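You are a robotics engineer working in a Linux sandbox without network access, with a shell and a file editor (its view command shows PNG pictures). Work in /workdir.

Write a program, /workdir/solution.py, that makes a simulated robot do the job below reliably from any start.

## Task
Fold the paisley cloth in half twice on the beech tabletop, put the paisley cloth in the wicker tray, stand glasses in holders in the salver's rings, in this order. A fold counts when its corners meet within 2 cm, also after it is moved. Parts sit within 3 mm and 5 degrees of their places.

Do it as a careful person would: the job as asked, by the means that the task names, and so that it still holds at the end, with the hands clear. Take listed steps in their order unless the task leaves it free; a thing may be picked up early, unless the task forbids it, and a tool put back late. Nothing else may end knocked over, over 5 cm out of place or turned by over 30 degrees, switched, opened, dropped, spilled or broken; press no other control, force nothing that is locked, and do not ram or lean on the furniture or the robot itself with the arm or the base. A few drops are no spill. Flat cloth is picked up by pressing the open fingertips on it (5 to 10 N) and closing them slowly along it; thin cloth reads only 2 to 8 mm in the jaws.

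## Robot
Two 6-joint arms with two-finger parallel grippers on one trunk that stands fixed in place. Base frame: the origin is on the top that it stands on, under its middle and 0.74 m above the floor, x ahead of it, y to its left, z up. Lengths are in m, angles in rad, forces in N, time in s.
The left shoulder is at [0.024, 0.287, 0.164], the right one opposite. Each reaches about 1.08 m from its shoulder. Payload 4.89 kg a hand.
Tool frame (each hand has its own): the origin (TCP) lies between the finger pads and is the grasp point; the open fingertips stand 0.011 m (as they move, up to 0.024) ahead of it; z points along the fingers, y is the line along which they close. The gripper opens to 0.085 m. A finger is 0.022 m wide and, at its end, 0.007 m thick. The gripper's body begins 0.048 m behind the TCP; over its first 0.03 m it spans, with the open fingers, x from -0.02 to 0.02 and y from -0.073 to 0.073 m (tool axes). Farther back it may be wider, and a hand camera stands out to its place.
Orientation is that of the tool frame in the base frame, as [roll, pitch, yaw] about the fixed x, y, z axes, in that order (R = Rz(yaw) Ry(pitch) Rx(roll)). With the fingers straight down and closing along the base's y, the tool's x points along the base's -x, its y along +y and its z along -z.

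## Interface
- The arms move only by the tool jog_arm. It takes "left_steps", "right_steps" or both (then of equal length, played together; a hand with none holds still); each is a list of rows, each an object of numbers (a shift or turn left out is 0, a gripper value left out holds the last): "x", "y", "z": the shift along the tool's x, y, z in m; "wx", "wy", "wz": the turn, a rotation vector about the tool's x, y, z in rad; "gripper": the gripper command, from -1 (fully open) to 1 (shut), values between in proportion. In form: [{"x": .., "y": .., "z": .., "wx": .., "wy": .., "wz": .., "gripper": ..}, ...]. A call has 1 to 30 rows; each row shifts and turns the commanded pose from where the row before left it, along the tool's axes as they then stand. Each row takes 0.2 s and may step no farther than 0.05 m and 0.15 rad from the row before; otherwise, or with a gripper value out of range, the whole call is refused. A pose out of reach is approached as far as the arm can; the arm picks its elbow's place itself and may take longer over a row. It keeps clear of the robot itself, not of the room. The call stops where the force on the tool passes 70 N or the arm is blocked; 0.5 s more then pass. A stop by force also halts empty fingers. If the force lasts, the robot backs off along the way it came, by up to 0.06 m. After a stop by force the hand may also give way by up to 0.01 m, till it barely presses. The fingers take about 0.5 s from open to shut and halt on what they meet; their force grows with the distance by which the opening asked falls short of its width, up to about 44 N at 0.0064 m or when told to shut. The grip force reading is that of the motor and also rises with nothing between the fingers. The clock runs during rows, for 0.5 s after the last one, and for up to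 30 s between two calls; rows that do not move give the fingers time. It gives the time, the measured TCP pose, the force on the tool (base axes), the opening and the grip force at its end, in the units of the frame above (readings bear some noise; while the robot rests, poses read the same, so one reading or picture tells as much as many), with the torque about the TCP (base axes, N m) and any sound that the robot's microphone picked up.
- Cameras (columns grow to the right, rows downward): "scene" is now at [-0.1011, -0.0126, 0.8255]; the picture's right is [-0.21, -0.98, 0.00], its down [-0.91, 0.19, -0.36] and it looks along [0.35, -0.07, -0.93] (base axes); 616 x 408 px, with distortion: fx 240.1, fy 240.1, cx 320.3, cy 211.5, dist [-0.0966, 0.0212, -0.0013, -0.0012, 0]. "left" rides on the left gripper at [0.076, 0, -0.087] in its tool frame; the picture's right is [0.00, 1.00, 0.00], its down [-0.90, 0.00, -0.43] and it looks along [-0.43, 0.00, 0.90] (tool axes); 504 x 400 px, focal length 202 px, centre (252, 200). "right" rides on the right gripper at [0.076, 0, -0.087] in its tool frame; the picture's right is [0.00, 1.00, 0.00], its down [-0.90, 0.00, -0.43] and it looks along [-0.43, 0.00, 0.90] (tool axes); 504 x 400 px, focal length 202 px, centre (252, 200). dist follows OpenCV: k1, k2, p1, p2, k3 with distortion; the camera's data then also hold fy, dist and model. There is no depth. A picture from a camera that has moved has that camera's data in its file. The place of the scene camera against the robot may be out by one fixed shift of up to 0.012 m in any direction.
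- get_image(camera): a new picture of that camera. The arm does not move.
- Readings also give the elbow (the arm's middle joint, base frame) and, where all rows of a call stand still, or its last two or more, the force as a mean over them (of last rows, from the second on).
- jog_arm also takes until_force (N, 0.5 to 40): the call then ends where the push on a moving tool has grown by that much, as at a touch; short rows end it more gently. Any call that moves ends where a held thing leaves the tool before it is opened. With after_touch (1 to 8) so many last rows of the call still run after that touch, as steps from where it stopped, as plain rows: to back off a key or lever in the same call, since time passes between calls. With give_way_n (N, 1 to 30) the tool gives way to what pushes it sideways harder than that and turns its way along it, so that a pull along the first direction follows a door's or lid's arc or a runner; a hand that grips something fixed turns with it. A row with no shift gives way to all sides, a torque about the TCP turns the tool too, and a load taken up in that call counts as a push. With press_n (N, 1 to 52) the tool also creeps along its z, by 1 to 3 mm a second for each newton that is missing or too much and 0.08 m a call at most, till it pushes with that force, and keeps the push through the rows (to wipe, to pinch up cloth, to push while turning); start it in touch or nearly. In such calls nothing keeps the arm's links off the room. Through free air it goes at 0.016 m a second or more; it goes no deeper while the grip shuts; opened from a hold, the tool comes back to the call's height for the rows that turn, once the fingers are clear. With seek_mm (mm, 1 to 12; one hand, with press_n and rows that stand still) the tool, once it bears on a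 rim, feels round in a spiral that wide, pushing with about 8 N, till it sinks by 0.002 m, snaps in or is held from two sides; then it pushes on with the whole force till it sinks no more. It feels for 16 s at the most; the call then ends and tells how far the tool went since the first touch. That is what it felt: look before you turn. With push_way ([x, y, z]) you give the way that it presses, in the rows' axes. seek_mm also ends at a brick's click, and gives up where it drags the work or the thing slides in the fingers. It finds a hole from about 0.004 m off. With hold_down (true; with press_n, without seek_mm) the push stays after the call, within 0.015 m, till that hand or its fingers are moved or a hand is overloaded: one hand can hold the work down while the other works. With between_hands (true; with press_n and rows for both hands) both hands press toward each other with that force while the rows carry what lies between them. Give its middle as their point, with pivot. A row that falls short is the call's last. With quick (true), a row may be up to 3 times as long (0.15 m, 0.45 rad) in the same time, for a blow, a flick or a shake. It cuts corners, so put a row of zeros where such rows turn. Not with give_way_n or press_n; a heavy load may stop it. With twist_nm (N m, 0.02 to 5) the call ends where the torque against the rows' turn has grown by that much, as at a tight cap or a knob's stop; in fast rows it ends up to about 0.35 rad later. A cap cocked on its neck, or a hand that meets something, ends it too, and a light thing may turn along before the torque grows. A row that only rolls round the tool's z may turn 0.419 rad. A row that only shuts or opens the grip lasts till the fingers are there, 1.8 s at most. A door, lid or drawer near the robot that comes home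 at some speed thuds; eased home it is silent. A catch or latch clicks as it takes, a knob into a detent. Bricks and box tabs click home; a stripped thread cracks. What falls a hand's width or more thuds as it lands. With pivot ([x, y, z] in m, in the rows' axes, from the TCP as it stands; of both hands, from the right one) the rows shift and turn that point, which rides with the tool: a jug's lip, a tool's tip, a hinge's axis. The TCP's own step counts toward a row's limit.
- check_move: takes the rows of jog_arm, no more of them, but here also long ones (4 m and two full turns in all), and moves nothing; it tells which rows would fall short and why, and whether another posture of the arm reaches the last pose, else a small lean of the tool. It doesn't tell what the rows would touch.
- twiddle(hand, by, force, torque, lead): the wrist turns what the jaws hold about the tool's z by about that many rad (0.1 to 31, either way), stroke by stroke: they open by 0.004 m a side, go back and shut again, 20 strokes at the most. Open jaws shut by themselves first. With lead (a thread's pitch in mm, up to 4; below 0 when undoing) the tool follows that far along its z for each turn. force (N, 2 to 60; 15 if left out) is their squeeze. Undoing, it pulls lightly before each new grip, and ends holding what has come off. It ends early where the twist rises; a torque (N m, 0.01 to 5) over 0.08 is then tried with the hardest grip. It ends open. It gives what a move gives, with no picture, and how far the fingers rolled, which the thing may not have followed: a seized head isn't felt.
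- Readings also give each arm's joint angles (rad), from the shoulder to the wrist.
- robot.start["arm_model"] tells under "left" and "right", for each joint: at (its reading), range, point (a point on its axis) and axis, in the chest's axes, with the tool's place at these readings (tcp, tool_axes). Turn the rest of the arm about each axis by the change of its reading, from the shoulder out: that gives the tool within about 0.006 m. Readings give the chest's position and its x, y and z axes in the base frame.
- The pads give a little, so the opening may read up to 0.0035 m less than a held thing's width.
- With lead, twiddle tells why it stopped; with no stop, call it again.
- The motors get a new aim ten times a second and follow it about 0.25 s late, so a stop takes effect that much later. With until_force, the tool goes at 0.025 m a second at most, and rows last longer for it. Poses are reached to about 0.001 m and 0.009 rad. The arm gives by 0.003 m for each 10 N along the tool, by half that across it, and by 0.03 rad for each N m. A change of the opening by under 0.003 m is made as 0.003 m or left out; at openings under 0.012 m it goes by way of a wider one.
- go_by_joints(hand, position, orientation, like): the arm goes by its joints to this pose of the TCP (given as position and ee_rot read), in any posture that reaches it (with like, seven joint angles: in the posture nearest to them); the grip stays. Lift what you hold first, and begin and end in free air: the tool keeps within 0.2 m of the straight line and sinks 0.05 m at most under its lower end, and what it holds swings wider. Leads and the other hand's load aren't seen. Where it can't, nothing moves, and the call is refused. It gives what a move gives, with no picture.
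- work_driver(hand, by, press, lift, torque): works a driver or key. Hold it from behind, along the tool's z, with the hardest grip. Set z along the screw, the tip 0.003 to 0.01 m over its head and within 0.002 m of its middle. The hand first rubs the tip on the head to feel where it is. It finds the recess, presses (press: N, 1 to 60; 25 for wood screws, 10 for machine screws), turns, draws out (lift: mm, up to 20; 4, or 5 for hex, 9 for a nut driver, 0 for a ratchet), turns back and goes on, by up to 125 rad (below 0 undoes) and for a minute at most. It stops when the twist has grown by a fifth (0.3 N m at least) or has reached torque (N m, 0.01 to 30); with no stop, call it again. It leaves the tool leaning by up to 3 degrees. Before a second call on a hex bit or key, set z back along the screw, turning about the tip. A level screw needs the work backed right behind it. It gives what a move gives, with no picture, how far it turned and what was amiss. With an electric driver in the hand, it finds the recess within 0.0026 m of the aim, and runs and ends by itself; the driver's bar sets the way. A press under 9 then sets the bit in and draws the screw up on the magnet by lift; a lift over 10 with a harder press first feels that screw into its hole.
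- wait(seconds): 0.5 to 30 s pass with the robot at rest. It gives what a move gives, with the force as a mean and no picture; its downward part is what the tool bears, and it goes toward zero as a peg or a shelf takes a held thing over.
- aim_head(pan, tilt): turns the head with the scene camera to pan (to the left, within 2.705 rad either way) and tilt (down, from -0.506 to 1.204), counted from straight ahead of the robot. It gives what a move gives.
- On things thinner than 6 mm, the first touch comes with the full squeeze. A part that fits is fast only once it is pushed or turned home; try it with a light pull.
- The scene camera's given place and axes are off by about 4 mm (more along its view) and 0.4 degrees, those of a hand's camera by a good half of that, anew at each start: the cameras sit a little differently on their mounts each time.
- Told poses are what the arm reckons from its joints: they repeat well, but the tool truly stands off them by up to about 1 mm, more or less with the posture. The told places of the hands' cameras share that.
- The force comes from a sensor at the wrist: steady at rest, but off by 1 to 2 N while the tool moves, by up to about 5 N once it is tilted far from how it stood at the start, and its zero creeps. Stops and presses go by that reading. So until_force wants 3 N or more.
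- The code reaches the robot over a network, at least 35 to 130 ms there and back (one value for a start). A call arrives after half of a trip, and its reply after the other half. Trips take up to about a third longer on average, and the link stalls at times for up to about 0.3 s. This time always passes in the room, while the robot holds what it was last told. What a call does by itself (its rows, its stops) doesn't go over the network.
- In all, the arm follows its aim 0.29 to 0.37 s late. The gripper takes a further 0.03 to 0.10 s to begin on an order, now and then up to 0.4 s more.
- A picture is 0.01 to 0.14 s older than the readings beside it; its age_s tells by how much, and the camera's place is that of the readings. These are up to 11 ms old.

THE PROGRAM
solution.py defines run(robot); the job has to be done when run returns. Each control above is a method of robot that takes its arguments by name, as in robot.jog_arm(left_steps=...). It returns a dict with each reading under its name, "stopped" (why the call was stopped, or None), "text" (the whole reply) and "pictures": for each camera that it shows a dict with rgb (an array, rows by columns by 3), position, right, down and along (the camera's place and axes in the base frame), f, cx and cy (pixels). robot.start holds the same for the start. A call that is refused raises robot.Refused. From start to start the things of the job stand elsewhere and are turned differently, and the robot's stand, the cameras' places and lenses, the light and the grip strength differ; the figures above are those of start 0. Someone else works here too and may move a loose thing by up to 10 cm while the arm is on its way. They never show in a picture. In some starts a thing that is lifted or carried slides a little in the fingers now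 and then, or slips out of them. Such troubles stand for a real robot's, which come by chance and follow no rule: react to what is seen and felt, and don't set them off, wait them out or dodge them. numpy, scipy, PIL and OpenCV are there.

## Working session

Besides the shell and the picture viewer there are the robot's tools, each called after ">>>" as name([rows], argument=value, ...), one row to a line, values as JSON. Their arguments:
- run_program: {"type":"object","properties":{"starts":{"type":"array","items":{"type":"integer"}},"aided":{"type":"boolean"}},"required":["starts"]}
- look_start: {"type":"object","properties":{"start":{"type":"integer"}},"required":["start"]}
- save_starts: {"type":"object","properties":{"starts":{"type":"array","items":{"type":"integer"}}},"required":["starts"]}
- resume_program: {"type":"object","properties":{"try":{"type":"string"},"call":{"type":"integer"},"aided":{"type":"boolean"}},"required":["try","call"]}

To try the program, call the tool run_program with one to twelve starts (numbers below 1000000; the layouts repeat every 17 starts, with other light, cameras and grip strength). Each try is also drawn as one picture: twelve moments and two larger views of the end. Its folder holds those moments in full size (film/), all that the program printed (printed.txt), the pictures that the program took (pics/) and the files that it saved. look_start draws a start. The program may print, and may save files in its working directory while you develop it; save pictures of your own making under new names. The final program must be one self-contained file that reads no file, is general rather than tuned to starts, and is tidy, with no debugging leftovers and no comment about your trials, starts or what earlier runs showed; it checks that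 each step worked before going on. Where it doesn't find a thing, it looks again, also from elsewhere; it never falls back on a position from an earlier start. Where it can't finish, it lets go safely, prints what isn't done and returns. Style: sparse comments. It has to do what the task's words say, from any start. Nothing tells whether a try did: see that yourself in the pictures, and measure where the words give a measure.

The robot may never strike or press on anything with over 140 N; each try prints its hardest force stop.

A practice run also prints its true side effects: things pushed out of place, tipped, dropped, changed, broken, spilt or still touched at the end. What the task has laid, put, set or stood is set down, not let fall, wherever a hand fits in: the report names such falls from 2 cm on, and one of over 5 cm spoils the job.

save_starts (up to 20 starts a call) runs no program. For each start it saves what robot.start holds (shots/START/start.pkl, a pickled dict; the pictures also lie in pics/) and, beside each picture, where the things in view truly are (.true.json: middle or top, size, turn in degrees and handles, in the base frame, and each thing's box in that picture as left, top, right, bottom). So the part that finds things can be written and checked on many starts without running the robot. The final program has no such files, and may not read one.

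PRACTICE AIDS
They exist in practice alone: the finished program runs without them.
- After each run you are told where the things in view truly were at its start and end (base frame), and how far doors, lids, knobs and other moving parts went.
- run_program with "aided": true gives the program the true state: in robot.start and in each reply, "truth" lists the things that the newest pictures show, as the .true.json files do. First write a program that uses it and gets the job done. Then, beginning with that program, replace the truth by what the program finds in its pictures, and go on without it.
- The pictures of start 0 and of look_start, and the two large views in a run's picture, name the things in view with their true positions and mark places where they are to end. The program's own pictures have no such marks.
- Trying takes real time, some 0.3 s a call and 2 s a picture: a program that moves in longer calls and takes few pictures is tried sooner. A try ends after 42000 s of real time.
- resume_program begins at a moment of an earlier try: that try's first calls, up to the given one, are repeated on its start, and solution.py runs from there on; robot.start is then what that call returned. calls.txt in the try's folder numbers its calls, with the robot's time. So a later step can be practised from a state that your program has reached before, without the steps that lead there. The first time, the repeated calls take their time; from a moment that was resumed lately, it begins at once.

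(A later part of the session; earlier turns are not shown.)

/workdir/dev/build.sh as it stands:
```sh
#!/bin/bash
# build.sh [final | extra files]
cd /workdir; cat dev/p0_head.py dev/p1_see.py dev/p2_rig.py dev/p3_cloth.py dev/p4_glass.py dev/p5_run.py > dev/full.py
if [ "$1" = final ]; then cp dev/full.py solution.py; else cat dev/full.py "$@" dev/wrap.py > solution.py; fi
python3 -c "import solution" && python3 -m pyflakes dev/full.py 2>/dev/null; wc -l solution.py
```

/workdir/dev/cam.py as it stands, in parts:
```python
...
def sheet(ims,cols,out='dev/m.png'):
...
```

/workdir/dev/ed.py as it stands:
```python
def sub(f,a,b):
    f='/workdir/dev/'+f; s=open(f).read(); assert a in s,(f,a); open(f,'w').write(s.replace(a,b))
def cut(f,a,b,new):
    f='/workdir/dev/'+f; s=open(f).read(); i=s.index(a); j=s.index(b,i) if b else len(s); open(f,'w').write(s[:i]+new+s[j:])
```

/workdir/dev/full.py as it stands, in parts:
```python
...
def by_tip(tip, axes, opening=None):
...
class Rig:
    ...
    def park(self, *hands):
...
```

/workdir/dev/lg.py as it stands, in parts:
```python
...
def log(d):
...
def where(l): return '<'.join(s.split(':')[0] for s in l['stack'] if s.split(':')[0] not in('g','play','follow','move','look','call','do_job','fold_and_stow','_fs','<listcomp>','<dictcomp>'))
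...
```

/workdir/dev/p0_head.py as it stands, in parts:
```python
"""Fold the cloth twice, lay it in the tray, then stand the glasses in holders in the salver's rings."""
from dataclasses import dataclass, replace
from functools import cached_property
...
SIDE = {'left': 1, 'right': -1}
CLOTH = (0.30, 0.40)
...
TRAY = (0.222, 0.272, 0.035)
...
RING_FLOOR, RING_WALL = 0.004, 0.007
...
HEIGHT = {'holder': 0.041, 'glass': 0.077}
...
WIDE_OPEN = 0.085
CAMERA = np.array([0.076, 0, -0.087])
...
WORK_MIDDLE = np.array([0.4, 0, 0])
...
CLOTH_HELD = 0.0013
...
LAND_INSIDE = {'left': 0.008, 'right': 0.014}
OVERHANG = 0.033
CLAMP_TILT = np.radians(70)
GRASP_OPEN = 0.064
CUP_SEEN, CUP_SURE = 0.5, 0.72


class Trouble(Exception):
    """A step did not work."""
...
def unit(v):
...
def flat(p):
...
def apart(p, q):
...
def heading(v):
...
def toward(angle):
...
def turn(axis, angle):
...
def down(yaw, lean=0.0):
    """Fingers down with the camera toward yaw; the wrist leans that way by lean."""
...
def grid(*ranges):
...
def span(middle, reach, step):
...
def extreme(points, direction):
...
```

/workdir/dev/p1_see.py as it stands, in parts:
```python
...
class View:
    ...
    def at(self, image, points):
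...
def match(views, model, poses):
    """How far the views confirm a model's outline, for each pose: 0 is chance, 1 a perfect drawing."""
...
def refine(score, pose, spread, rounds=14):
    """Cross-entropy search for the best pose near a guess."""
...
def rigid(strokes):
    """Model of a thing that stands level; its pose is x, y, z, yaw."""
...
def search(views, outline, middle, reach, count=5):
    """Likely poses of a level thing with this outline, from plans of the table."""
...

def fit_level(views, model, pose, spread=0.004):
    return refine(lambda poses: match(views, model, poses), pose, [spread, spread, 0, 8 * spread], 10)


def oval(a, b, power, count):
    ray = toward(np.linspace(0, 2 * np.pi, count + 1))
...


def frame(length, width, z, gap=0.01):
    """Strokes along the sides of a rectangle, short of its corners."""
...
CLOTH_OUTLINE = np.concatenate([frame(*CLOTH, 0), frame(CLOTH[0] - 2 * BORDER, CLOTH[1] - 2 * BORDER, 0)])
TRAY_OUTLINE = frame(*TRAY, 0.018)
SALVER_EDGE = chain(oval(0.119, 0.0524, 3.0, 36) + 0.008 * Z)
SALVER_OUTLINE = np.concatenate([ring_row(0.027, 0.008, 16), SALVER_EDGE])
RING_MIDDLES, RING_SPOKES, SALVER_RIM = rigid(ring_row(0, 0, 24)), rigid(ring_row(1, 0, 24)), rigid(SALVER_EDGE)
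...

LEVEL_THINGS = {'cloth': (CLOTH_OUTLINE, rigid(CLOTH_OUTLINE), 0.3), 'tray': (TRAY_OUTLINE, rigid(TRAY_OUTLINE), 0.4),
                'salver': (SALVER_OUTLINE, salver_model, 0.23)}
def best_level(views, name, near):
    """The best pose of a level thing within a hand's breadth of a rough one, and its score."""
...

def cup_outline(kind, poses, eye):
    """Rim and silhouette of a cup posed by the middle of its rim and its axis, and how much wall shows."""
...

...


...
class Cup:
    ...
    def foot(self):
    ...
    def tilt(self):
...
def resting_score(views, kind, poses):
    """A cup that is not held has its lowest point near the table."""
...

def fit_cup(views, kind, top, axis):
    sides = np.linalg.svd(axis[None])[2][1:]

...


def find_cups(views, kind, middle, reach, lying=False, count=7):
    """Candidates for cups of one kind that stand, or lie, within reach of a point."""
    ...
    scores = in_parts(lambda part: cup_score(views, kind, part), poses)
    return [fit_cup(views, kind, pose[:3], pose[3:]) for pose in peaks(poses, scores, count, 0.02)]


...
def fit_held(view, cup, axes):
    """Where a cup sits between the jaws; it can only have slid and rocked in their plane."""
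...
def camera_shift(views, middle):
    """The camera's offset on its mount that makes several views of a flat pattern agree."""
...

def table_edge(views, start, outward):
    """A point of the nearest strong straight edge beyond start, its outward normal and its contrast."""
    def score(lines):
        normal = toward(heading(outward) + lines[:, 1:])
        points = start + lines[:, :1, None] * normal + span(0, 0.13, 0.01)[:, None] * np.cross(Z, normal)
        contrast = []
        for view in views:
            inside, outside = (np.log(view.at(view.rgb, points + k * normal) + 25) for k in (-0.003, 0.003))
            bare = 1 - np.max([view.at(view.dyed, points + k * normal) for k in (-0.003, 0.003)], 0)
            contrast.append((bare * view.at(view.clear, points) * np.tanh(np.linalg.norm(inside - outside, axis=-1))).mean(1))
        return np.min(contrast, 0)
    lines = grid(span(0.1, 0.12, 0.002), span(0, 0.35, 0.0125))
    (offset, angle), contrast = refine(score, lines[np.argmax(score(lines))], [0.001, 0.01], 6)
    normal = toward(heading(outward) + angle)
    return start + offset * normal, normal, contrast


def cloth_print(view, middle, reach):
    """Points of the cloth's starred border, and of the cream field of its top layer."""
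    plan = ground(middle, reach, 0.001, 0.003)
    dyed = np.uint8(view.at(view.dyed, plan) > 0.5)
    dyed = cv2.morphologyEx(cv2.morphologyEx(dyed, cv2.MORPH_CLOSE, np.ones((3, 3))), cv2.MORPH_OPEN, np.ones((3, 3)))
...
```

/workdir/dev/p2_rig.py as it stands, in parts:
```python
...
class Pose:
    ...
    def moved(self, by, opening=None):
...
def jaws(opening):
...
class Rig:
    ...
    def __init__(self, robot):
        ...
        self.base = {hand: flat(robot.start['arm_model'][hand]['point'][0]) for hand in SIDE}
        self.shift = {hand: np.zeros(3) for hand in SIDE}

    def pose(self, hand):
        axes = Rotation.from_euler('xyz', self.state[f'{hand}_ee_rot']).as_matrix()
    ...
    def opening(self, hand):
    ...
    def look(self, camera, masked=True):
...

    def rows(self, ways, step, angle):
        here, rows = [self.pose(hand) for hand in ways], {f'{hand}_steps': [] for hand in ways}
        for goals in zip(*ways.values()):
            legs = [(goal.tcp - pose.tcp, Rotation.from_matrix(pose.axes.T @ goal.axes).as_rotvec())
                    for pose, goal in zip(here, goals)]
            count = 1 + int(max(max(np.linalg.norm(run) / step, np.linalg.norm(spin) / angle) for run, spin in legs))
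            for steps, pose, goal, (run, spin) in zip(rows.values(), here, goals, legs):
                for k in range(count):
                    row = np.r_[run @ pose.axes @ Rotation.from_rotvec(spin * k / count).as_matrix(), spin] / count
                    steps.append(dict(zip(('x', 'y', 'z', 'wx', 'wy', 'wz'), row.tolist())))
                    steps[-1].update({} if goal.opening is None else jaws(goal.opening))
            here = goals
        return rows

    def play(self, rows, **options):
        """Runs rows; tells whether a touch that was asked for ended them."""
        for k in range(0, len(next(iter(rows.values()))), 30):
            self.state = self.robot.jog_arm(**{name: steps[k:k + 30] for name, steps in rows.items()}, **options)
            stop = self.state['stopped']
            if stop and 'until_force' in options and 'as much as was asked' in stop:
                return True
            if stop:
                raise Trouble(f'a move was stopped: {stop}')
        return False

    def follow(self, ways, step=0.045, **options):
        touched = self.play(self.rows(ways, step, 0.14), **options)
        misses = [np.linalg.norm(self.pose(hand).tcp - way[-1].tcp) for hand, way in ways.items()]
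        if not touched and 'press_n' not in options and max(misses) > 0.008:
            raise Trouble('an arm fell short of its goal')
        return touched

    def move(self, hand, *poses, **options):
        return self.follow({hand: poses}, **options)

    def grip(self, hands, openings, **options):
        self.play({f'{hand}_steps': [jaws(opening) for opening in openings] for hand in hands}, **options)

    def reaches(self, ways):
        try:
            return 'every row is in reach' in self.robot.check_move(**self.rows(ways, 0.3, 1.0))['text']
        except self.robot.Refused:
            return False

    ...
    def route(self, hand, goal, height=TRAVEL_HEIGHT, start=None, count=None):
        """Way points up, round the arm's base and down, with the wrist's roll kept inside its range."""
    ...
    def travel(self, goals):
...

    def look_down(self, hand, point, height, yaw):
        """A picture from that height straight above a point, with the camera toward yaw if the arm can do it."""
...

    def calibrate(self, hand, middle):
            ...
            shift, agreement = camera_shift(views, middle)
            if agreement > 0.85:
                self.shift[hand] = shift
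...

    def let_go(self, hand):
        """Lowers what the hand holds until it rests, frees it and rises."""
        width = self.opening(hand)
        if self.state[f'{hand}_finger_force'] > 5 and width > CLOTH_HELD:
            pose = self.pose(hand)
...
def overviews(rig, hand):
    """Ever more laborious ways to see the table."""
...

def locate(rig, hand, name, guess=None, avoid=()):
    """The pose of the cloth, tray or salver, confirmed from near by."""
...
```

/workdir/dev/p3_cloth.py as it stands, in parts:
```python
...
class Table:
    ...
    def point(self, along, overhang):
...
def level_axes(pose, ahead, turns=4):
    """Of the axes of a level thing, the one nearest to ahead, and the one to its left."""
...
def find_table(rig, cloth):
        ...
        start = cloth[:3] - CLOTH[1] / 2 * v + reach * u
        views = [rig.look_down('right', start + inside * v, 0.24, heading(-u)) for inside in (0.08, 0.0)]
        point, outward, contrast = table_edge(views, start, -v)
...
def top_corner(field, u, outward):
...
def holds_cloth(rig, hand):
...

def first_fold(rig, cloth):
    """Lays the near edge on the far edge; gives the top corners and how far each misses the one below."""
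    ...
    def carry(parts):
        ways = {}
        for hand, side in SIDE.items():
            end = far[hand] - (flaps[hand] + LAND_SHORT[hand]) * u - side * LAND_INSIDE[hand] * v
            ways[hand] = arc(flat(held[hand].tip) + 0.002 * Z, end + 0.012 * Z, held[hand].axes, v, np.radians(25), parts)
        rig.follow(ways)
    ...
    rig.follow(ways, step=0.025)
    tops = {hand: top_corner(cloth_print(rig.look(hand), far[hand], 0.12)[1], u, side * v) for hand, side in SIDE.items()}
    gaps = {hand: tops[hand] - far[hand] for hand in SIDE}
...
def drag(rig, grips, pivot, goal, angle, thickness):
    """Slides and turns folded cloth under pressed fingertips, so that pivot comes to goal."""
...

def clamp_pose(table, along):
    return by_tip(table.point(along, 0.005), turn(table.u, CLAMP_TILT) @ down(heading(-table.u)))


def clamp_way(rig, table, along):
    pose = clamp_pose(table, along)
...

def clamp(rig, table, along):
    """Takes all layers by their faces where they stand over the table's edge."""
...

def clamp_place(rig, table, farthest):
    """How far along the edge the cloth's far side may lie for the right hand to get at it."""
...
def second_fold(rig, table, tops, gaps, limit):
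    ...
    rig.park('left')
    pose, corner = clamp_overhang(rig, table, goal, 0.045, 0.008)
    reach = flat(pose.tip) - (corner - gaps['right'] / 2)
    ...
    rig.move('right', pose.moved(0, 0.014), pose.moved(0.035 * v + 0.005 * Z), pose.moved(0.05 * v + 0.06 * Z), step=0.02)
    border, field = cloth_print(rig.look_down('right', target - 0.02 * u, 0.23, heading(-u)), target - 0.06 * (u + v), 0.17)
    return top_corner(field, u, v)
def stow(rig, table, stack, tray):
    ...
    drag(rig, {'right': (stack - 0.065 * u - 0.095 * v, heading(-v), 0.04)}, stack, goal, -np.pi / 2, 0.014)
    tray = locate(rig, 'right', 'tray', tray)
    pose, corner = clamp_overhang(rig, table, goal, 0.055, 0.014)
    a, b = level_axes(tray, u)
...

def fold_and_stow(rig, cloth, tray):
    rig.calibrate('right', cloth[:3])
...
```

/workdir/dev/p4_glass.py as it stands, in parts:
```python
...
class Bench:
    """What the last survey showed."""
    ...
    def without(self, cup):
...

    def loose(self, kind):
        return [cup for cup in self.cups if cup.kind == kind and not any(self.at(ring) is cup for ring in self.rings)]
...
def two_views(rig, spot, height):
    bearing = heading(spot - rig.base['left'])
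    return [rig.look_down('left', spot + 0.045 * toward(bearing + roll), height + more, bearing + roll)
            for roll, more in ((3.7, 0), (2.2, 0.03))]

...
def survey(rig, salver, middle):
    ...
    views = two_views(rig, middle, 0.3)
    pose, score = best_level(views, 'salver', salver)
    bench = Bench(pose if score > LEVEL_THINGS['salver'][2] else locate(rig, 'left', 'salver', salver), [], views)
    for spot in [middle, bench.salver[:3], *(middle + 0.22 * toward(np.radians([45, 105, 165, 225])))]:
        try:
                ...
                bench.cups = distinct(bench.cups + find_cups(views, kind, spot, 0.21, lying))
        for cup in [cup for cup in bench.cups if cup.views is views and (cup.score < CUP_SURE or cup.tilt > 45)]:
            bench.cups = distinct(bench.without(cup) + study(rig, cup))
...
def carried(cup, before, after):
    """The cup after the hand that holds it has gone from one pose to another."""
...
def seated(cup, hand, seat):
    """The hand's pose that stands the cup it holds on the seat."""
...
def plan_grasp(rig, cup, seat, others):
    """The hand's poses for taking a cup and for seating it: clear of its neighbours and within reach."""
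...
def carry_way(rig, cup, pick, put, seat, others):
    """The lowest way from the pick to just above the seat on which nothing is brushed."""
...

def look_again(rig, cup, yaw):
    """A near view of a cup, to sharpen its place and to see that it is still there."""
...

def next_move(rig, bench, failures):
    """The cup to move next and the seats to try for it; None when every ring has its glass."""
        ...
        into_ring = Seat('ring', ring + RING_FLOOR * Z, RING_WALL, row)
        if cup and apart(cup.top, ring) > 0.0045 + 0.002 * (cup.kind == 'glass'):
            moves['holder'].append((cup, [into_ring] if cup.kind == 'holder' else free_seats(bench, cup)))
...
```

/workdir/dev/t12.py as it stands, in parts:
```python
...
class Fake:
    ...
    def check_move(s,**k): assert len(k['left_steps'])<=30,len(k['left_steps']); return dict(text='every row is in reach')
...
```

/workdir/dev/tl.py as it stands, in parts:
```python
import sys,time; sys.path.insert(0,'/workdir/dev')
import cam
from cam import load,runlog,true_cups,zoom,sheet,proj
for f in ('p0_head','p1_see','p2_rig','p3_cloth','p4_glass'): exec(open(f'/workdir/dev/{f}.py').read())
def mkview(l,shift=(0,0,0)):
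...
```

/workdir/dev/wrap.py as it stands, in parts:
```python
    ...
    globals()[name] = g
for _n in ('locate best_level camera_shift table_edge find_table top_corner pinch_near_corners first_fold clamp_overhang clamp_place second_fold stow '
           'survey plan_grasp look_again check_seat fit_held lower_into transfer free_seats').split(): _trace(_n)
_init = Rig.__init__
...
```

View /workdir/dev/m.png

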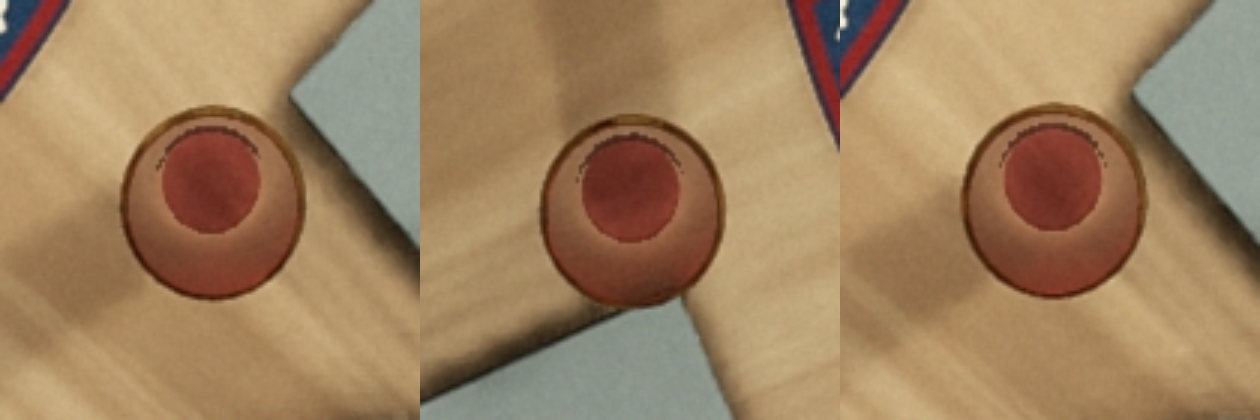

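```bash
cd /workdir/dev && cp -r /workdir/dev /tmp/dev_bak_ctx4 && python3 - <<'E'
from ed import *
# ---- level things with their own scores
cut('p1_see.py','def fit_level','def oval','')
cut('p1_see.py','TRAY_OUTLINE =','SALVER_EDGE =',"""TRAY_OUTLINE = frame(*TRAY, 0.018)
TRAY_RIM = frame(TRAY[0] + 0.004, TRAY[1] + 0.004, TRAY[2], 0.02)
""")
cut('p1_see.py','LEVEL_THINGS =','def cup_outline','''def cloth_score(views, poses):
    return match(views, rigid(CLOTH_OUTLINE), poses)


def salver_score(views, poses):
    return match(views, salver_model, poses)


def tray_score(views, poses):
    """Both edges of the rim, and a rim that is lighter than the wall inside it."""
    rim, wall = (rigid(TRAY_RIM * scale)(poses, None).mean(2) for scale in (1, [0.947, 0.957, 1]))
    lighter = sight = 0
    for view in views:
        shown = view.at(view.clear, rim) * view.at(view.clear, wall)
        lighter = lighter + (shown * np.tanh((view.at(view.grey, rim) - view.at(view.grey, wall)) / 0.12)).mean(1)
        sight = sight + shown.mean(1)
    edges = np.r_[TRAY_OUTLINE, frame(TRAY[0] + 0.009, TRAY[1] + 0.009, TRAY[2] - 0.002, 0.022)]
    return (match(views, rigid(edges), poses) + lighter / np.maximum(sight, 0.75)) / 2


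@dataclass
class Level:
    """A thing that lies level: how it is searched for and scored, and from what height it is best seen."""
    name: str
    outline: np.ndarray
    score: callable
    least: float
    height: float

    def fit(self, views, pose, spread=0.004):
        return refine(lambda poses: self.score(views, poses), pose, [spread, spread, 0, 8 * spread], 10)

    def near(self, views, rough):
        """Its pose within a hand's breadth of a rough one, or None."""
        fits = [self.fit(views, pose) for pose in [rough, *search(views, self.outline, rough, 0.12, 2)]]
        pose, score = max(fits, key=lambda fit: fit[1])
        return pose if score > self.least else None


THE_CLOTH = Level('cloth', CLOTH_OUTLINE, cloth_score, 0.3, 0.34)
THE_TRAY = Level('tray', TRAY_OUTLINE, tray_score, 0.39, 0.36)
THE_SALVER = Level('salver', SALVER_OUTLINE, salver_score, 0.23, 0.28)


''')
cut('p1_see.py','def fit_cup','def find_cups','''def fit_cup(views, kind, top, axis, rock=0.0):
    sides = np.linalg.svd(axis[None])[2][1:]

    def poses(x):
        return np.c_[x[:, :3], unit(axis + x[:, 3:] @ sides)]
    best, score = refine(lambda x: resting_score(views, kind, poses(x)), np.r_[top, 0, 0], [0.003] * 3 + [rock] * 2)
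    return Cup(kind, best[:3], poses(best[None])[0, 3:], score, views)


def fit_any_way(views, kind, top, axis):
    """A cup counts as leaning only where that explains the pictures much better."""
    straight = fit_cup(views, kind, top, axis)
    rocked = fit_cup(views, kind, straight.top, axis, 0.18)
    return rocked if axis[2] < 0.99 or rocked.score > straight.score + LEAN_GAIN[kind] else straight


''')
sub('p1_see.py','[fit_cup(views, kind, pose[:3], pose[3:]) for','[fit_any_way(views, kind, pose[:3], pose[3:]) for')
sub('p0_head.py','CUP_SEEN, CUP_SURE = 0.5, 0.72',"CUP_SEEN, CUP_SURE = 0.5, 0.72\nLEAN_GAIN = {'holder': 0.17, 'glass': 0.32}")
cut('p1_see.py','def table_edge','def cloth_print','''def table_edge(views, start, outward):
    """A point of the strongest straight edge beyond start, its outward normal and its contrast."""
    def score(lines):
        normal = toward(heading(outward) + lines[:, 1:])
        points = start + lines[:, :1, None] * normal + span(0, 0.17, 0.01)[:, None] * np.cross(Z, normal)
        contrast = 0
        for gap in (0.001, 0.003):
            sides, steps = [points + k * normal for k in (-gap, gap)], []
            for view in views:
                inside, outside = (np.log(view.at(view.rgb, side) + 25) for side in sides)
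                bare = np.min([view.at(view.clear, side) - view.at(view.dyed, side) for side in sides], 0)
                steps.append((bare * np.tanh(np.linalg.norm(inside - outside, axis=-1))).mean(1))
            contrast = contrast + np.min(steps, 0) / 2
        return contrast
    lines = grid(span(0.1, 0.12, 0.002), span(0, 0.35, 0.0125))
    (offset, angle), contrast = refine(score, lines[np.argmax(score(lines))], [0.001, 0.01], 6)
    normal = toward(heading(outward) + angle)
    return start + offset * normal, normal, contrast


''')
sub('p3_cloth.py',"views = [rig.look_down('right', start + inside * v, 0.24, heading(-u)) for inside in (0.08, 0.0)]","views = [rig.look_down('right', start + inside * v, 0.24, heading(v)) for inside in (0.04, -0.03)]")
sub('p2_rig.py','agreement > 0.85','agreement > 0.95')
# ---- locate
cut('p2_rig.py','def locate',None,'''def locate(rig, hand, thing, guess=None, avoid=()):
    """The pose of the cloth, tray or salver, confirmed from near by."""
    def guesses():
        if guess is not None:
            yield guess
        for views in overviews(rig, hand):
            poses = search(views, thing.outline, WORK_MIDDLE, 0.55, 8)
            yield from [pose for pose in poses if all(apart(pose[:3], other[:3]) > 0.2 for other in avoid)][:2]
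    for rough in guesses():
        yaws = heading(rough[:3] - rig.base[hand]) + np.radians([200, 130])
        try:
            views = [rig.look_down(hand, rough[:3], thing.height, yaw, 0.17 * thing.height) for yaw in yaws]
        except Trouble:
            continue
        pose = thing.near(views, rough)
        if pose is not None:
            return pose
    raise Trouble(f'the {thing.name} was not found')
''')
cut('p2_rig.py','    def look_down','    def let_go','''    def look_down(self, hand, point, height, yaw, back=0.0):
        """A picture from above a point, with the camera toward yaw if the arm can do it and set back that way."""
        for rise in (0, 0.06):
            for swerve in (0, 0.4, -0.4, 0.9, -0.9, 1.6, -1.6, np.pi):
                axes = down(yaw + swerve)
                goal = Pose(flat(point) + (height + rise) * Z - axes @ (CAMERA - back * X), axes, WIDE_OPEN)
                way = self.route(hand, goal)
                if self.reaches({hand: way}):
                    self.move(hand, *way, goal)
                    return self.look(hand)
        raise Trouble(f'the {hand} hand cannot get a view of the place')

    def calibrate(self, hand, middle):
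        """Learns how the hand's camera sits from three views of the flat cloth."""
        bearing = heading(middle - self.base[hand])
        for _ in range(3):
            self.shift[hand] = np.zeros(3)
            views = [self.look_down(hand, middle, 0.26, bearing + roll, back)
                     for roll, back in ((np.pi, 0.1), (np.pi / 2, 0), (-np.pi / 2, 0))]
            shift, agreement = camera_shift(views, middle)
            if agreement > 0.95:
                self.shift[hand] = shift
                return

''')
E
grep -n "aside" /tmp/dev_bak_ctx4/p2_rig.py
```

```text
137:            views = [self.look_down(hand, middle + aside * toward(bearing + roll + np.pi / 2), 0.26, bearing + roll)
138:                     for roll, aside in ((np.pi, 0.1), (np.pi / 2, 0), (-np.pi / 2, 0))]
```

```bash
cd /workdir/dev && python3 - <<'E'
from ed import *
sub('p2_rig.py',"""[self.look_down(hand, middle, 0.26, bearing + roll, back)
                     for roll, back in""","""[self.look_down(hand, middle + aside * toward(bearing + roll + np.pi / 2), 0.26, bearing + roll)
                     for roll, aside in""")
cut('p2_rig.py','    def rows(','    def move(','''    def rows(self, ways, step, angle):
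        """Rows through the way points, and for each row the way point that it leads to."""
        here, rows, leads = [self.pose(hand) for hand in ways], {hand: [] for hand in ways}, []
        for index, goals in enumerate(zip(*ways.values())):
            legs = [(goal.tcp - pose.tcp, Rotation.from_matrix(pose.axes.T @ goal.axes).as_rotvec())
                    for pose, goal in zip(here, goals)]
            count = 1 + int(max(max(np.linalg.norm(run) / step, np.linalg.norm(spin) / angle) for run, spin in legs))
            for steps, pose, goal, (run, spin) in zip(rows.values(), here, goals, legs):
                for k in range(count):
                    row = np.r_[run @ pose.axes @ Rotation.from_rotvec(spin * k / count).as_matrix(), spin] / count
                    steps.append(dict(zip(('x', 'y', 'z', 'wx', 'wy', 'wz'), row.tolist())))
                    steps[-1].update({} if goal.opening is None else jaws(goal.opening))
            here, leads = goals, leads + [index] * count
        return rows, leads

    def play(self, rows, **options):
        """Runs rows; gives the reason of a stop and the row in which it came."""
        for first in range(0, len(next(iter(rows.values()))), 30):
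            part = {hand: steps[first:first + 30] for hand, steps in rows.items()}
            self.state = self.robot.jog_arm(**{f'{hand}_steps': steps for hand, steps in part.items()}, **options)
            stop = self.state['stopped']
            row = re.search(r'row (\\d+)', stop or '')
            done = int(row[1]) if row else 30
            for hand, steps in part.items():
                self.shut[hand] = [self.shut[hand], *(step['gripper'] == 1 for step in steps[:done] if 'gripper' in step)][-1]
            if stop:
                return stop, first + done - 1
        return None, None

    def follow(self, ways, step=0.045, **options):
        """Goes through way points; tells whether a touch that was asked for ended the move."""
        for _ in range(4):
            rows, leads = self.rows(ways, step, 0.14)
            stop, row = self.play(rows, **options)
            if not stop or 'left the tool' not in stop or any(self.shut[hand] for hand in ways):
                break
            ways = {hand: way[leads[min(row, len(leads) - 1)]:] for hand, way in ways.items()}
        if stop and 'until_force' in options and 'as much as was asked' in stop:
            return True
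        if stop:
            raise Trouble(f'a move was stopped: {stop}')
        if 'press_n' not in options and max(np.linalg.norm(self.pose(hand).tcp - way[-1].tcp) for hand, way in ways.items()) > 0.008:
            raise Trouble('an arm fell short of its goal')
        return False

''')
sub('p2_rig.py',"""        self.play({f'{hand}_steps': [jaws(opening) for opening in openings] for hand in hands}, **options)
""","""        stop, _ = self.play({hand: [jaws(opening) for opening in openings] for hand in hands}, **options)
        if stop and 'left the tool' not in stop:
            raise Trouble(f'the fingers were stopped: {stop}')
""")
sub('p2_rig.py',"""        try:
            return 'every row is in reach' in self.robot.check_move(**self.rows(ways, 0.3, 1.0))['text']
""","""        rows = {f'{hand}_steps': steps for hand, steps in self.rows(ways, 0.3, 1.0)[0].items()}
        try:
            return 'every row is in reach' in self.robot.check_move(**rows)['text']
""")
sub('p2_rig.py',"        self.shift = {hand: np.zeros(3) for hand in SIDE}\n","        self.shift = {hand: np.zeros(3) for hand in SIDE}\n        self.shut = dict.fromkeys(SIDE, False)\n")
sub('p2_rig.py',"if self.state[f'{hand}_finger_force'] > 5 and width > CLOTH_HELD:","if self.shut[hand] and width > CLOTH_HELD:")
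sub('p0_head.py','from dataclasses','import re\nfrom dataclasses')

# ---- glass stage
sub('p4_glass.py',"""    def loose(self, kind):""","""    def askew(self, cup):
        \"\"\"Whether a cup is at a ring without sitting in it.\"\"\"
        return any(self.at(ring) is cup and apart(cup.top, ring) > 0.0045 + 0.002 * (cup.kind == 'glass') for ring in self.rings)

    def around(self, cup):
        \"\"\"What is in the way when a cup is moved; a glass in a ring hides its holder.\"\"\"
        hidden = [ring for ring in self.rings if self.at(ring) is cup and cup.kind == 'glass']
        return self.without(cup) + [Cup('holder', ring + (RING_FLOOR + HEIGHT['holder']) * Z, Z, 0, []) for ring in hidden]

    def loose(self, kind):""")
sub('p4_glass.py',"""    return [rig.look_down('left', spot + 0.045 * toward(bearing + roll), height + more, bearing + roll)
            for roll, more in ((3.7, 0), (2.2, 0.03))]""","""    return [rig.look_down('left', spot, height + more, bearing + roll, 0.045) for roll, more in ((3.7, 0), (2.2, 0.03))]""")
sub('p4_glass.py',"""    pose, score = best_level(views, 'salver', salver)
    bench = Bench(pose if score > LEVEL_THINGS['salver'][2] else locate(rig, 'left', 'salver', salver), [], views)
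""","""    pose = THE_SALVER.near(views, salver)
    bench = Bench(locate(rig, 'left', THE_SALVER, salver) if pose is None else pose, [], views)
""")
sub('p4_glass.py',"(cup.score < CUP_SURE or cup.tilt > 45)]","(cup.score < CUP_SURE or cup.tilt > 45 or bench.askew(cup))]")
sub('p4_glass.py',"        if cup and apart(cup.top, ring) > 0.0045 + 0.002 * (cup.kind == 'glass'):","        if cup and bench.askew(cup):")
cut('p4_glass.py','def look_again','def next_move','''def look_again(view, cup):
    """Sharpens a cup's place from a near view, and sees that it is still there."""
    near = fit_cup([view], cup.kind, cup.top, cup.axis)
    if near.score < CUP_SEEN - 0.1 or apart(near.top, cup.top) > 0.007:
        raise Trouble(f'the {cup.kind} is no longer where it was')
    return replace(cup, top=fit_cup([view, view, *cup.views], cup.kind, cup.top, cup.axis).top)


def salver_stands(view, bench):
    pose = THE_SALVER.near([view], bench.salver)
    return pose is not None and apart(pose[:3], bench.salver[:3]) < 0.007


def check_seat(rig, bench, seat, yaw):
    if seat.kind == 'table':
        return seat
    view = rig.look_down('left', seat.foot, 0.23, yaw, 0.02)
    if seat.kind == 'holder':
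        return replace(seat, foot=flat(look_again(view, bench.at(seat.foot)).top) + seat.foot[2] * Z)
    if not salver_stands(view, bench):
        raise Trouble('the salver is no longer where it was')
    rings = replace(bench, salver=THE_SALVER.fit([view, view, *bench.views], bench.salver, 0.001)[0]).rings
    return replace(seat, foot=rings[np.argmin(apart(rings, seat.foot))] + RING_FLOOR * Z)


def take(rig, cup, pick):
    """Comes down on a cup, looking at it on the way, and grips it; gives the cup as last seen."""
    rig.travel({'left': pick.moved(0.09 * Z, GRASP_OPEN)})
    for height in (0.09, 0.045):
        rig.move('left', pick.moved(height * Z))
        near = look_again(rig.look('left'), cup)
        pick, cup = pick.moved(near.top - cup.top), near
    if rig.move('left', pick.moved(0.04 * Z), pick, step=0.01, until_force=6) and rig.pose('left').tcp[2] > pick.tcp[2] + 0.005:
        raise Trouble('the fingers met something on their way down')
    rig.grip(['left'], [0.052, 0, 0])
    if not 0.036 < rig.opening('left') < 0.051:
        raise Trouble('the fingers did not close on a cup')
    return cup


def lower_into(rig, cup, seat):
    """Lowers the held cup until it rests, and tries a little to each side where it lands on the wall."""
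    hand = rig.pose('left')
    seen = fit_held(rig.look('left', masked=False), cup, hand.axes)
    slid = np.linalg.norm(seen.foot - cup.foot) > 0.006
    first, second = (seated(guess, hand, seat) for guess in ((seen, cup) if slid else (cup, seen)))
    ahead = unit(flat(first.axes[:, 0]))
    tries = [first, second] + [first.moved(0.004 * step) for step in (ahead, -ahead, np.cross(Z, ahead), np.cross(ahead, Z))]

    def sink(put):
        rig.move('left', put.moved((seat.wall + 0.012) * Z), step=0.02)
        if not rig.move('left', put.moved(-0.009 * Z), step=0.004, until_force=4):
            raise Trouble(f'the {cup.kind} met nothing where its seat was')
        return rig.pose('left').tcp[2] - put.tcp[2]
    short = []
    for put in tries:
        short.append(sink(put))
        if not seat.wall or short[-1] < 0.6 * seat.wall:
            return
        rig.move('left', rig.pose('left').moved(0.01 * Z))
    if min(short) > 0.015:
        raise Trouble(f'the {cup.kind} would not go into its seat')
    sink(tries[np.argmin(short)])


def transfer(rig, bench, cup, seats):
    others = bench.around(cup)
    for seat in seats:
        plan = plan_grasp(rig, cup, seat, others)
        if plan:
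            break
    else:
        raise Trouble(f'no way was found to move the {cup.kind}')
    pick, put = plan
    aim = check_seat(rig, bench, seat, heading(put.axes[:, 0]))
    cup = take(rig, cup, pick)
    pick = rig.pose('left')
    way = carry_way(rig, cup, pick, put.moved(aim.foot - seat.foot), aim, others)
    rig.move('left', *way, step=0.03)
    try:
        lower_into(rig, carried(cup, pick, rig.pose('left')), aim)
    except Trouble:
        if rig.opening('left') > 0.03:
            rig.move('left', *way[::-1], pick.moved(0.012 * Z), step=0.03)
        raise
    pose = rig.pose('left')
    rig.move('left', pose.moved(0, 0.054), pose.moved(0, 0.062), pose, pose.moved(0.07 * Z), step=0.02)


''')
for n in ('cloth','tray','salver'):
    try: sub('p5_run.py',f"'left', '{n}'",f"'left', THE_{n.upper()}")
    except AssertionError as e: print(e)
sub('p3_cloth.py',"    tray = locate(rig, 'right', 'tray', tray)\n","")
sub('wrap.py',"locate best_level camera_shift","locate camera_shift")
sub('wrap.py',"look_again check_seat","look_again salver_stands check_seat")
sub('p0_head.py','OVERHANG = 0.033','OVERHANG = 0.028')
sub('p3_cloth.py','table.point(along, 0.005)','table.point(along, 0.002)')
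E
cat > t21.py <<'E'
from tl import *
import lg
for s in (0,12):
  L=lg.log(f'runs/014_start{s}'); ims=[]
  for i,l in enumerate(L):
    if l['k']=='ret' and l['name']=='survey': sal=l['out'][0]
    if l['k']=='get_image' and 'lower_into' in lg.where(l):
        v=lg.views(L,lambda x:x is l)[0]
        p,sc=THE_SALVER.fit([v],sal); q=[THE_SALVER.fit([v],sal+[*d,0,0])[1] for d in ((.03,0),(0,.04),(-.05,.05),(.053,.053),(-.053,-.053))]
        print(s,l['n'],round(sc,2),round(1000*apart(p[:3],sal[:3]),1),np.round(q,2)); ims.append(v.rgb.astype(np.uint8))
sheet(ims[:6],3)
E
python3 t21.py; grep -n "def sheet" -A8 cam.py
```

```text
0 123 0.4 1.3 [-0.01 -0.01  0.04  0.3   0.27]
0 171 0.35 0.4 [ 0.35  0.1  -0.08  0.25  0.07]
0 195 0.23 2.6 [-0.03  0.22  0.02  0.1   0.13]
0 219 0.25 1.2 [ 0.02 -0.01  0.    0.2   0.11]
0 240 -0.07 7.9 [0.01 0.08 0.03 0.02 0.  ]
0 266 0.24 2.9 [ 0.24  0.24  0.04 -0.12 -0.03]
0 295 0.17 2.3 [ 0.17  0.14 -0.06 -0.14 -0.01]
12 71 0.01 45.4 [ 0.    0.04  0.02 -0.   -0.  ]
12 104 0.38 0.4 [-0.03  0.    0.05  0.3   0.23]
12 128 0.21 2.4 [0.21 0.11 0.02 0.1  0.09]
12 152 0.2 2.8 [ 0.19 -0.07  0.02  0.07  0.15]
12 175 0.25 1.6 [ 0.04 -0.02  0.02  0.21  0.1 ]
12 204 0.18 2.7 [ 0.18 -0.03 -0.02  0.1   0.05]
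12 289 0.1 5.7 [ 0.1   0.   -0.02  0.03  0.03]
39:def sheet(ims,cols,out='dev/m.png'):
40-    ims=list(ims); ims+= [ims[0]*0]*(-len(ims)%cols)
41-    cv2.imwrite(out,np.vstack([np.hstack(ims[i:i+cols]) for i in range(0,len(ims),cols)])[:,:,::-1])
```

```bash
cd /workdir/dev && python3 - <<'E'
from ed import *
cut('p3_cloth.py','    ways = {}\n    for hand, side in SIDE.items():\n        pose, axes = rig.pose(hand), down(heading(side * v))','    tops = {hand','''    unroll(rig, SIDE, u)
    axes = {hand: down(heading(side * v)) for hand, side in SIDE.items()}
    rig.follow({hand: 2 * [Pose(far[hand] - 0.02 * u + 0.22 * Z - axes[hand] @ CAMERA, axes[hand], 0.07)] for hand in SIDE})
''')
sub('p3_cloth.py','def first_fold','''def unroll(rig, hands, ahead):
    """Opens a pinch and sweeps on over it, so that its pleat falls flat."""
    poses = {hand: rig.pose(hand) for hand in hands}
    rig.follow({hand: [pose.moved(0, 0.025), pose.moved(0.015 * ahead + 0.004 * Z), pose.moved(0.015 * ahead + 0.05 * Z)]
                for hand, pose in poses.items()}, step=0.025)


def first_fold''')
sub('p3_cloth.py','v, np.radians(25), parts','v, PINCH_TILT, parts')
sub('p0_head.py','CLAMP_TILT = np.radians(70)','PINCH_TILT, CLAMP_TILT, STOW_TILT = np.radians([25, 70, 70])\nSTOW_INSET, STOW_LEAN = 0.055, 25')
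cut('p3_cloth.py','def clamp_pose','def clamp_way','''def clamp_pose(table, along, tilt=CLAMP_TILT):
    return by_tip(table.point(along, 0.002), turn(table.u, tilt) @ down(heading(-table.u)))


''')
cut('p3_cloth.py','def clamp(rig','def clamp_place','''def clamp(rig, table, along, tilt):
    """Takes all layers by their faces where they stand over the table's edge, bent up to that tilt."""
    pose, shut = clamp_pose(table, along), clamp_pose(table, along, tilt).moved(0.003 * Z)
    rig.move('right', *clamp_way(rig, table, along))
    rig.move('right', pose.moved(0.002 * Z, 0.03), shut, shut.moved(0, 0), shut)
    if holds_cloth(rig, 'right'):
        return shut
    rig.move('right', shut.moved(0, 0.06), pose, pose.moved(-0.07 * table.v))
    return None


def clamp_overhang(rig, table, corner, inset, thickness, tilt):
    """Sees that the right far corner overhangs enough and clamps near it; gives the hand's pose and that corner."""
    u, v = table.u, table.v
    for _ in range(5):
        border, field = cloth_print(rig.look_down('right', corner - 0.04 * u, 0.23, heading(-u), 0.03), corner - 0.05 * u, 0.17)
        corner = top_corner(field, u, -v)
        along = corner @ u - inset
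        overhang = table.edge - extreme(border[abs(border @ u - along) < 0.011], -v) @ v
        if abs(overhang - OVERHANG) < 0.012 and rig.reaches({'right': clamp_way(rig, table, along)}):
            pose = clamp(rig, table, along, tilt)
            if pose:
                return pose, corner
            continue
        goal = corner - (OVERHANG - overhang) * v - max(corner @ u - clamp_place(rig, table, corner @ u), 0) * u
        drag(rig, {'right': (table.point(corner @ u - 0.075, -0.06), heading(-v), 0.07)}, corner, goal, 0, thickness)
        corner = goal
    raise Trouble("the cloth could not be clamped at the table's edge")


''')
sub('p3_cloth.py','goal, 0.045, 0.008)','goal, 0.045, 0.008, CLAMP_TILT)')
sub('p3_cloth.py',"rig.look_down('right', target - 0.02 * u, 0.23, heading(-u))","rig.look_down('right', target - 0.04 * u, 0.23, heading(-u), 0.03)")
cut('p3_cloth.py',"    pose, corner = clamp_overhang(rig, table, goal, 0.055",'def fold_and_stow','''    pose, corner = clamp_overhang(rig, table, goal, STOW_INSET, 0.014, STOW_TILT)
    a, b = level_axes(tray, u)
    end = tray[:3] - (CLOTH[1] / 4 - STOW_INSET - 0.01) * b - 0.03 * a

    def over(ahead, height, lean):
        return by_tip(end + ahead * a + height * Z, turn(b, -np.radians(lean)) @ down(heading(b)))
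    rig.move('right', by_tip(pose.tip + 0.06 * Z, clamp_pose(table, 0, np.radians(50)).axes),
             by_tip(pose.tip + 0.19 * Z + 0.08 * v, clamp_pose(table, 0, np.radians(42)).axes), over(-0.05, 0.2, 45), step=0.03)
    THE_TRAY.near([rig.look('right')], tray)
    rig.move('right', over(0.125, 0.19, 50), step=0.03)
    rig.move('right', over(0.125, 0.135, 50), over(0.056, 0.089, 38), over(0, 0.018, STOW_LEAN), step=0.02)
    pose = rig.pose('right')
    rig.move('right', pose.moved(0, 0.014), pose.moved(0.015 * (Z - a)), pose.moved(0.1 * Z - 0.04 * a), step=0.02)
    rig.move('right', over(0, 0.17, 15).moved(-0.02 * b, WIDE_OPEN))
    border, field = cloth_print(rig.look('right'), tray[:3], 0.17)
    if (abs((border - tray[:3]) @ np.c_[a, b]) > np.array(TRAY[:2]) / 2).any():
        raise Trouble('the cloth does not lie inside the tray')


''')
E
cat > x1.py <<'E'

_key = {0:0.5408,1:0.5545,2:0.6435,3:0.6349,4:0.5612,5:0.5485,6:0.5448,7:0.558,8:0.537,9:0.555,10:0.5659,11:0.543,12:0.6051,13:0.5303,14:0.6206,15:0.5313,16:0.5606}
def which(rig): return min(_key, key=lambda k: abs(_key[k] - rig.robot.start['left_position'][0]))
_job, _fs = do_job, fold_and_stow
REL = {'A': (25, .025, [(15, 4), (15, 50)]), 'B': (25, .025, [(30, 3), (55, 5), (55, 50)]), 'C': (25, .036, [(20, 3), (45, 4), (45, 50)]),
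       'D': (45, .02, [(25, 4), (50, 10), (60, 50)]), 'E': (10, .04, [(25, 0), (55, 2), (55, 50)])}
VAR = {1: ('A', 70, .055, 25), 3: ('B', 45, .055, 35), 5: ('A', 45, .04, 35), 6: ('C', 70, .04, 35), 7: ('D', 45, .055, 35), 9: ('E', 45, .04, 35),
       13: ('B', 35, .04, 30), 14: ('C', 35, .055, 30), 15: ('D', 45, .07, 35), 16: ('E', 45, .03, 35)}
def unroll(rig, hands, ahead):
    poses = {hand: rig.pose(hand) for hand in hands}
    _, w, way = REL[VAR[which(rig)][0]]
    rig.follow({hand: [pose.moved(0, w)] for hand, pose in poses.items()})
    for a, z in way:
        rig.follow({hand: [pose.moved((a * ahead + z * Z) / 1000)] for hand, pose in poses.items()}, step=0.02)
def do_job(rig, steps):
    global PINCH_TILT, STOW_TILT, STOW_INSET, STOW_LEAN, fold_and_stow
    k = which(rig)
    if k not in VAR:
        fold_and_stow = lambda *a: None
        return _job(rig, steps)
    r, t, STOW_INSET, STOW_LEAN = VAR[k]
    PINCH_TILT, STOW_TILT = np.radians([REL[r][0], t])
    rig.park('left', 'right')
    cloth = locate(rig, 'left', THE_CLOTH)
    rig.calibrate('left', cloth[:3])
    tray = locate(rig, 'left', THE_TRAY, avoid=[cloth])
    rig.park('left')
    _fs(rig, cloth, tray)
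E
cd .. && dev/build.sh dev/x1.py
```

```text
1442 solution.py
```

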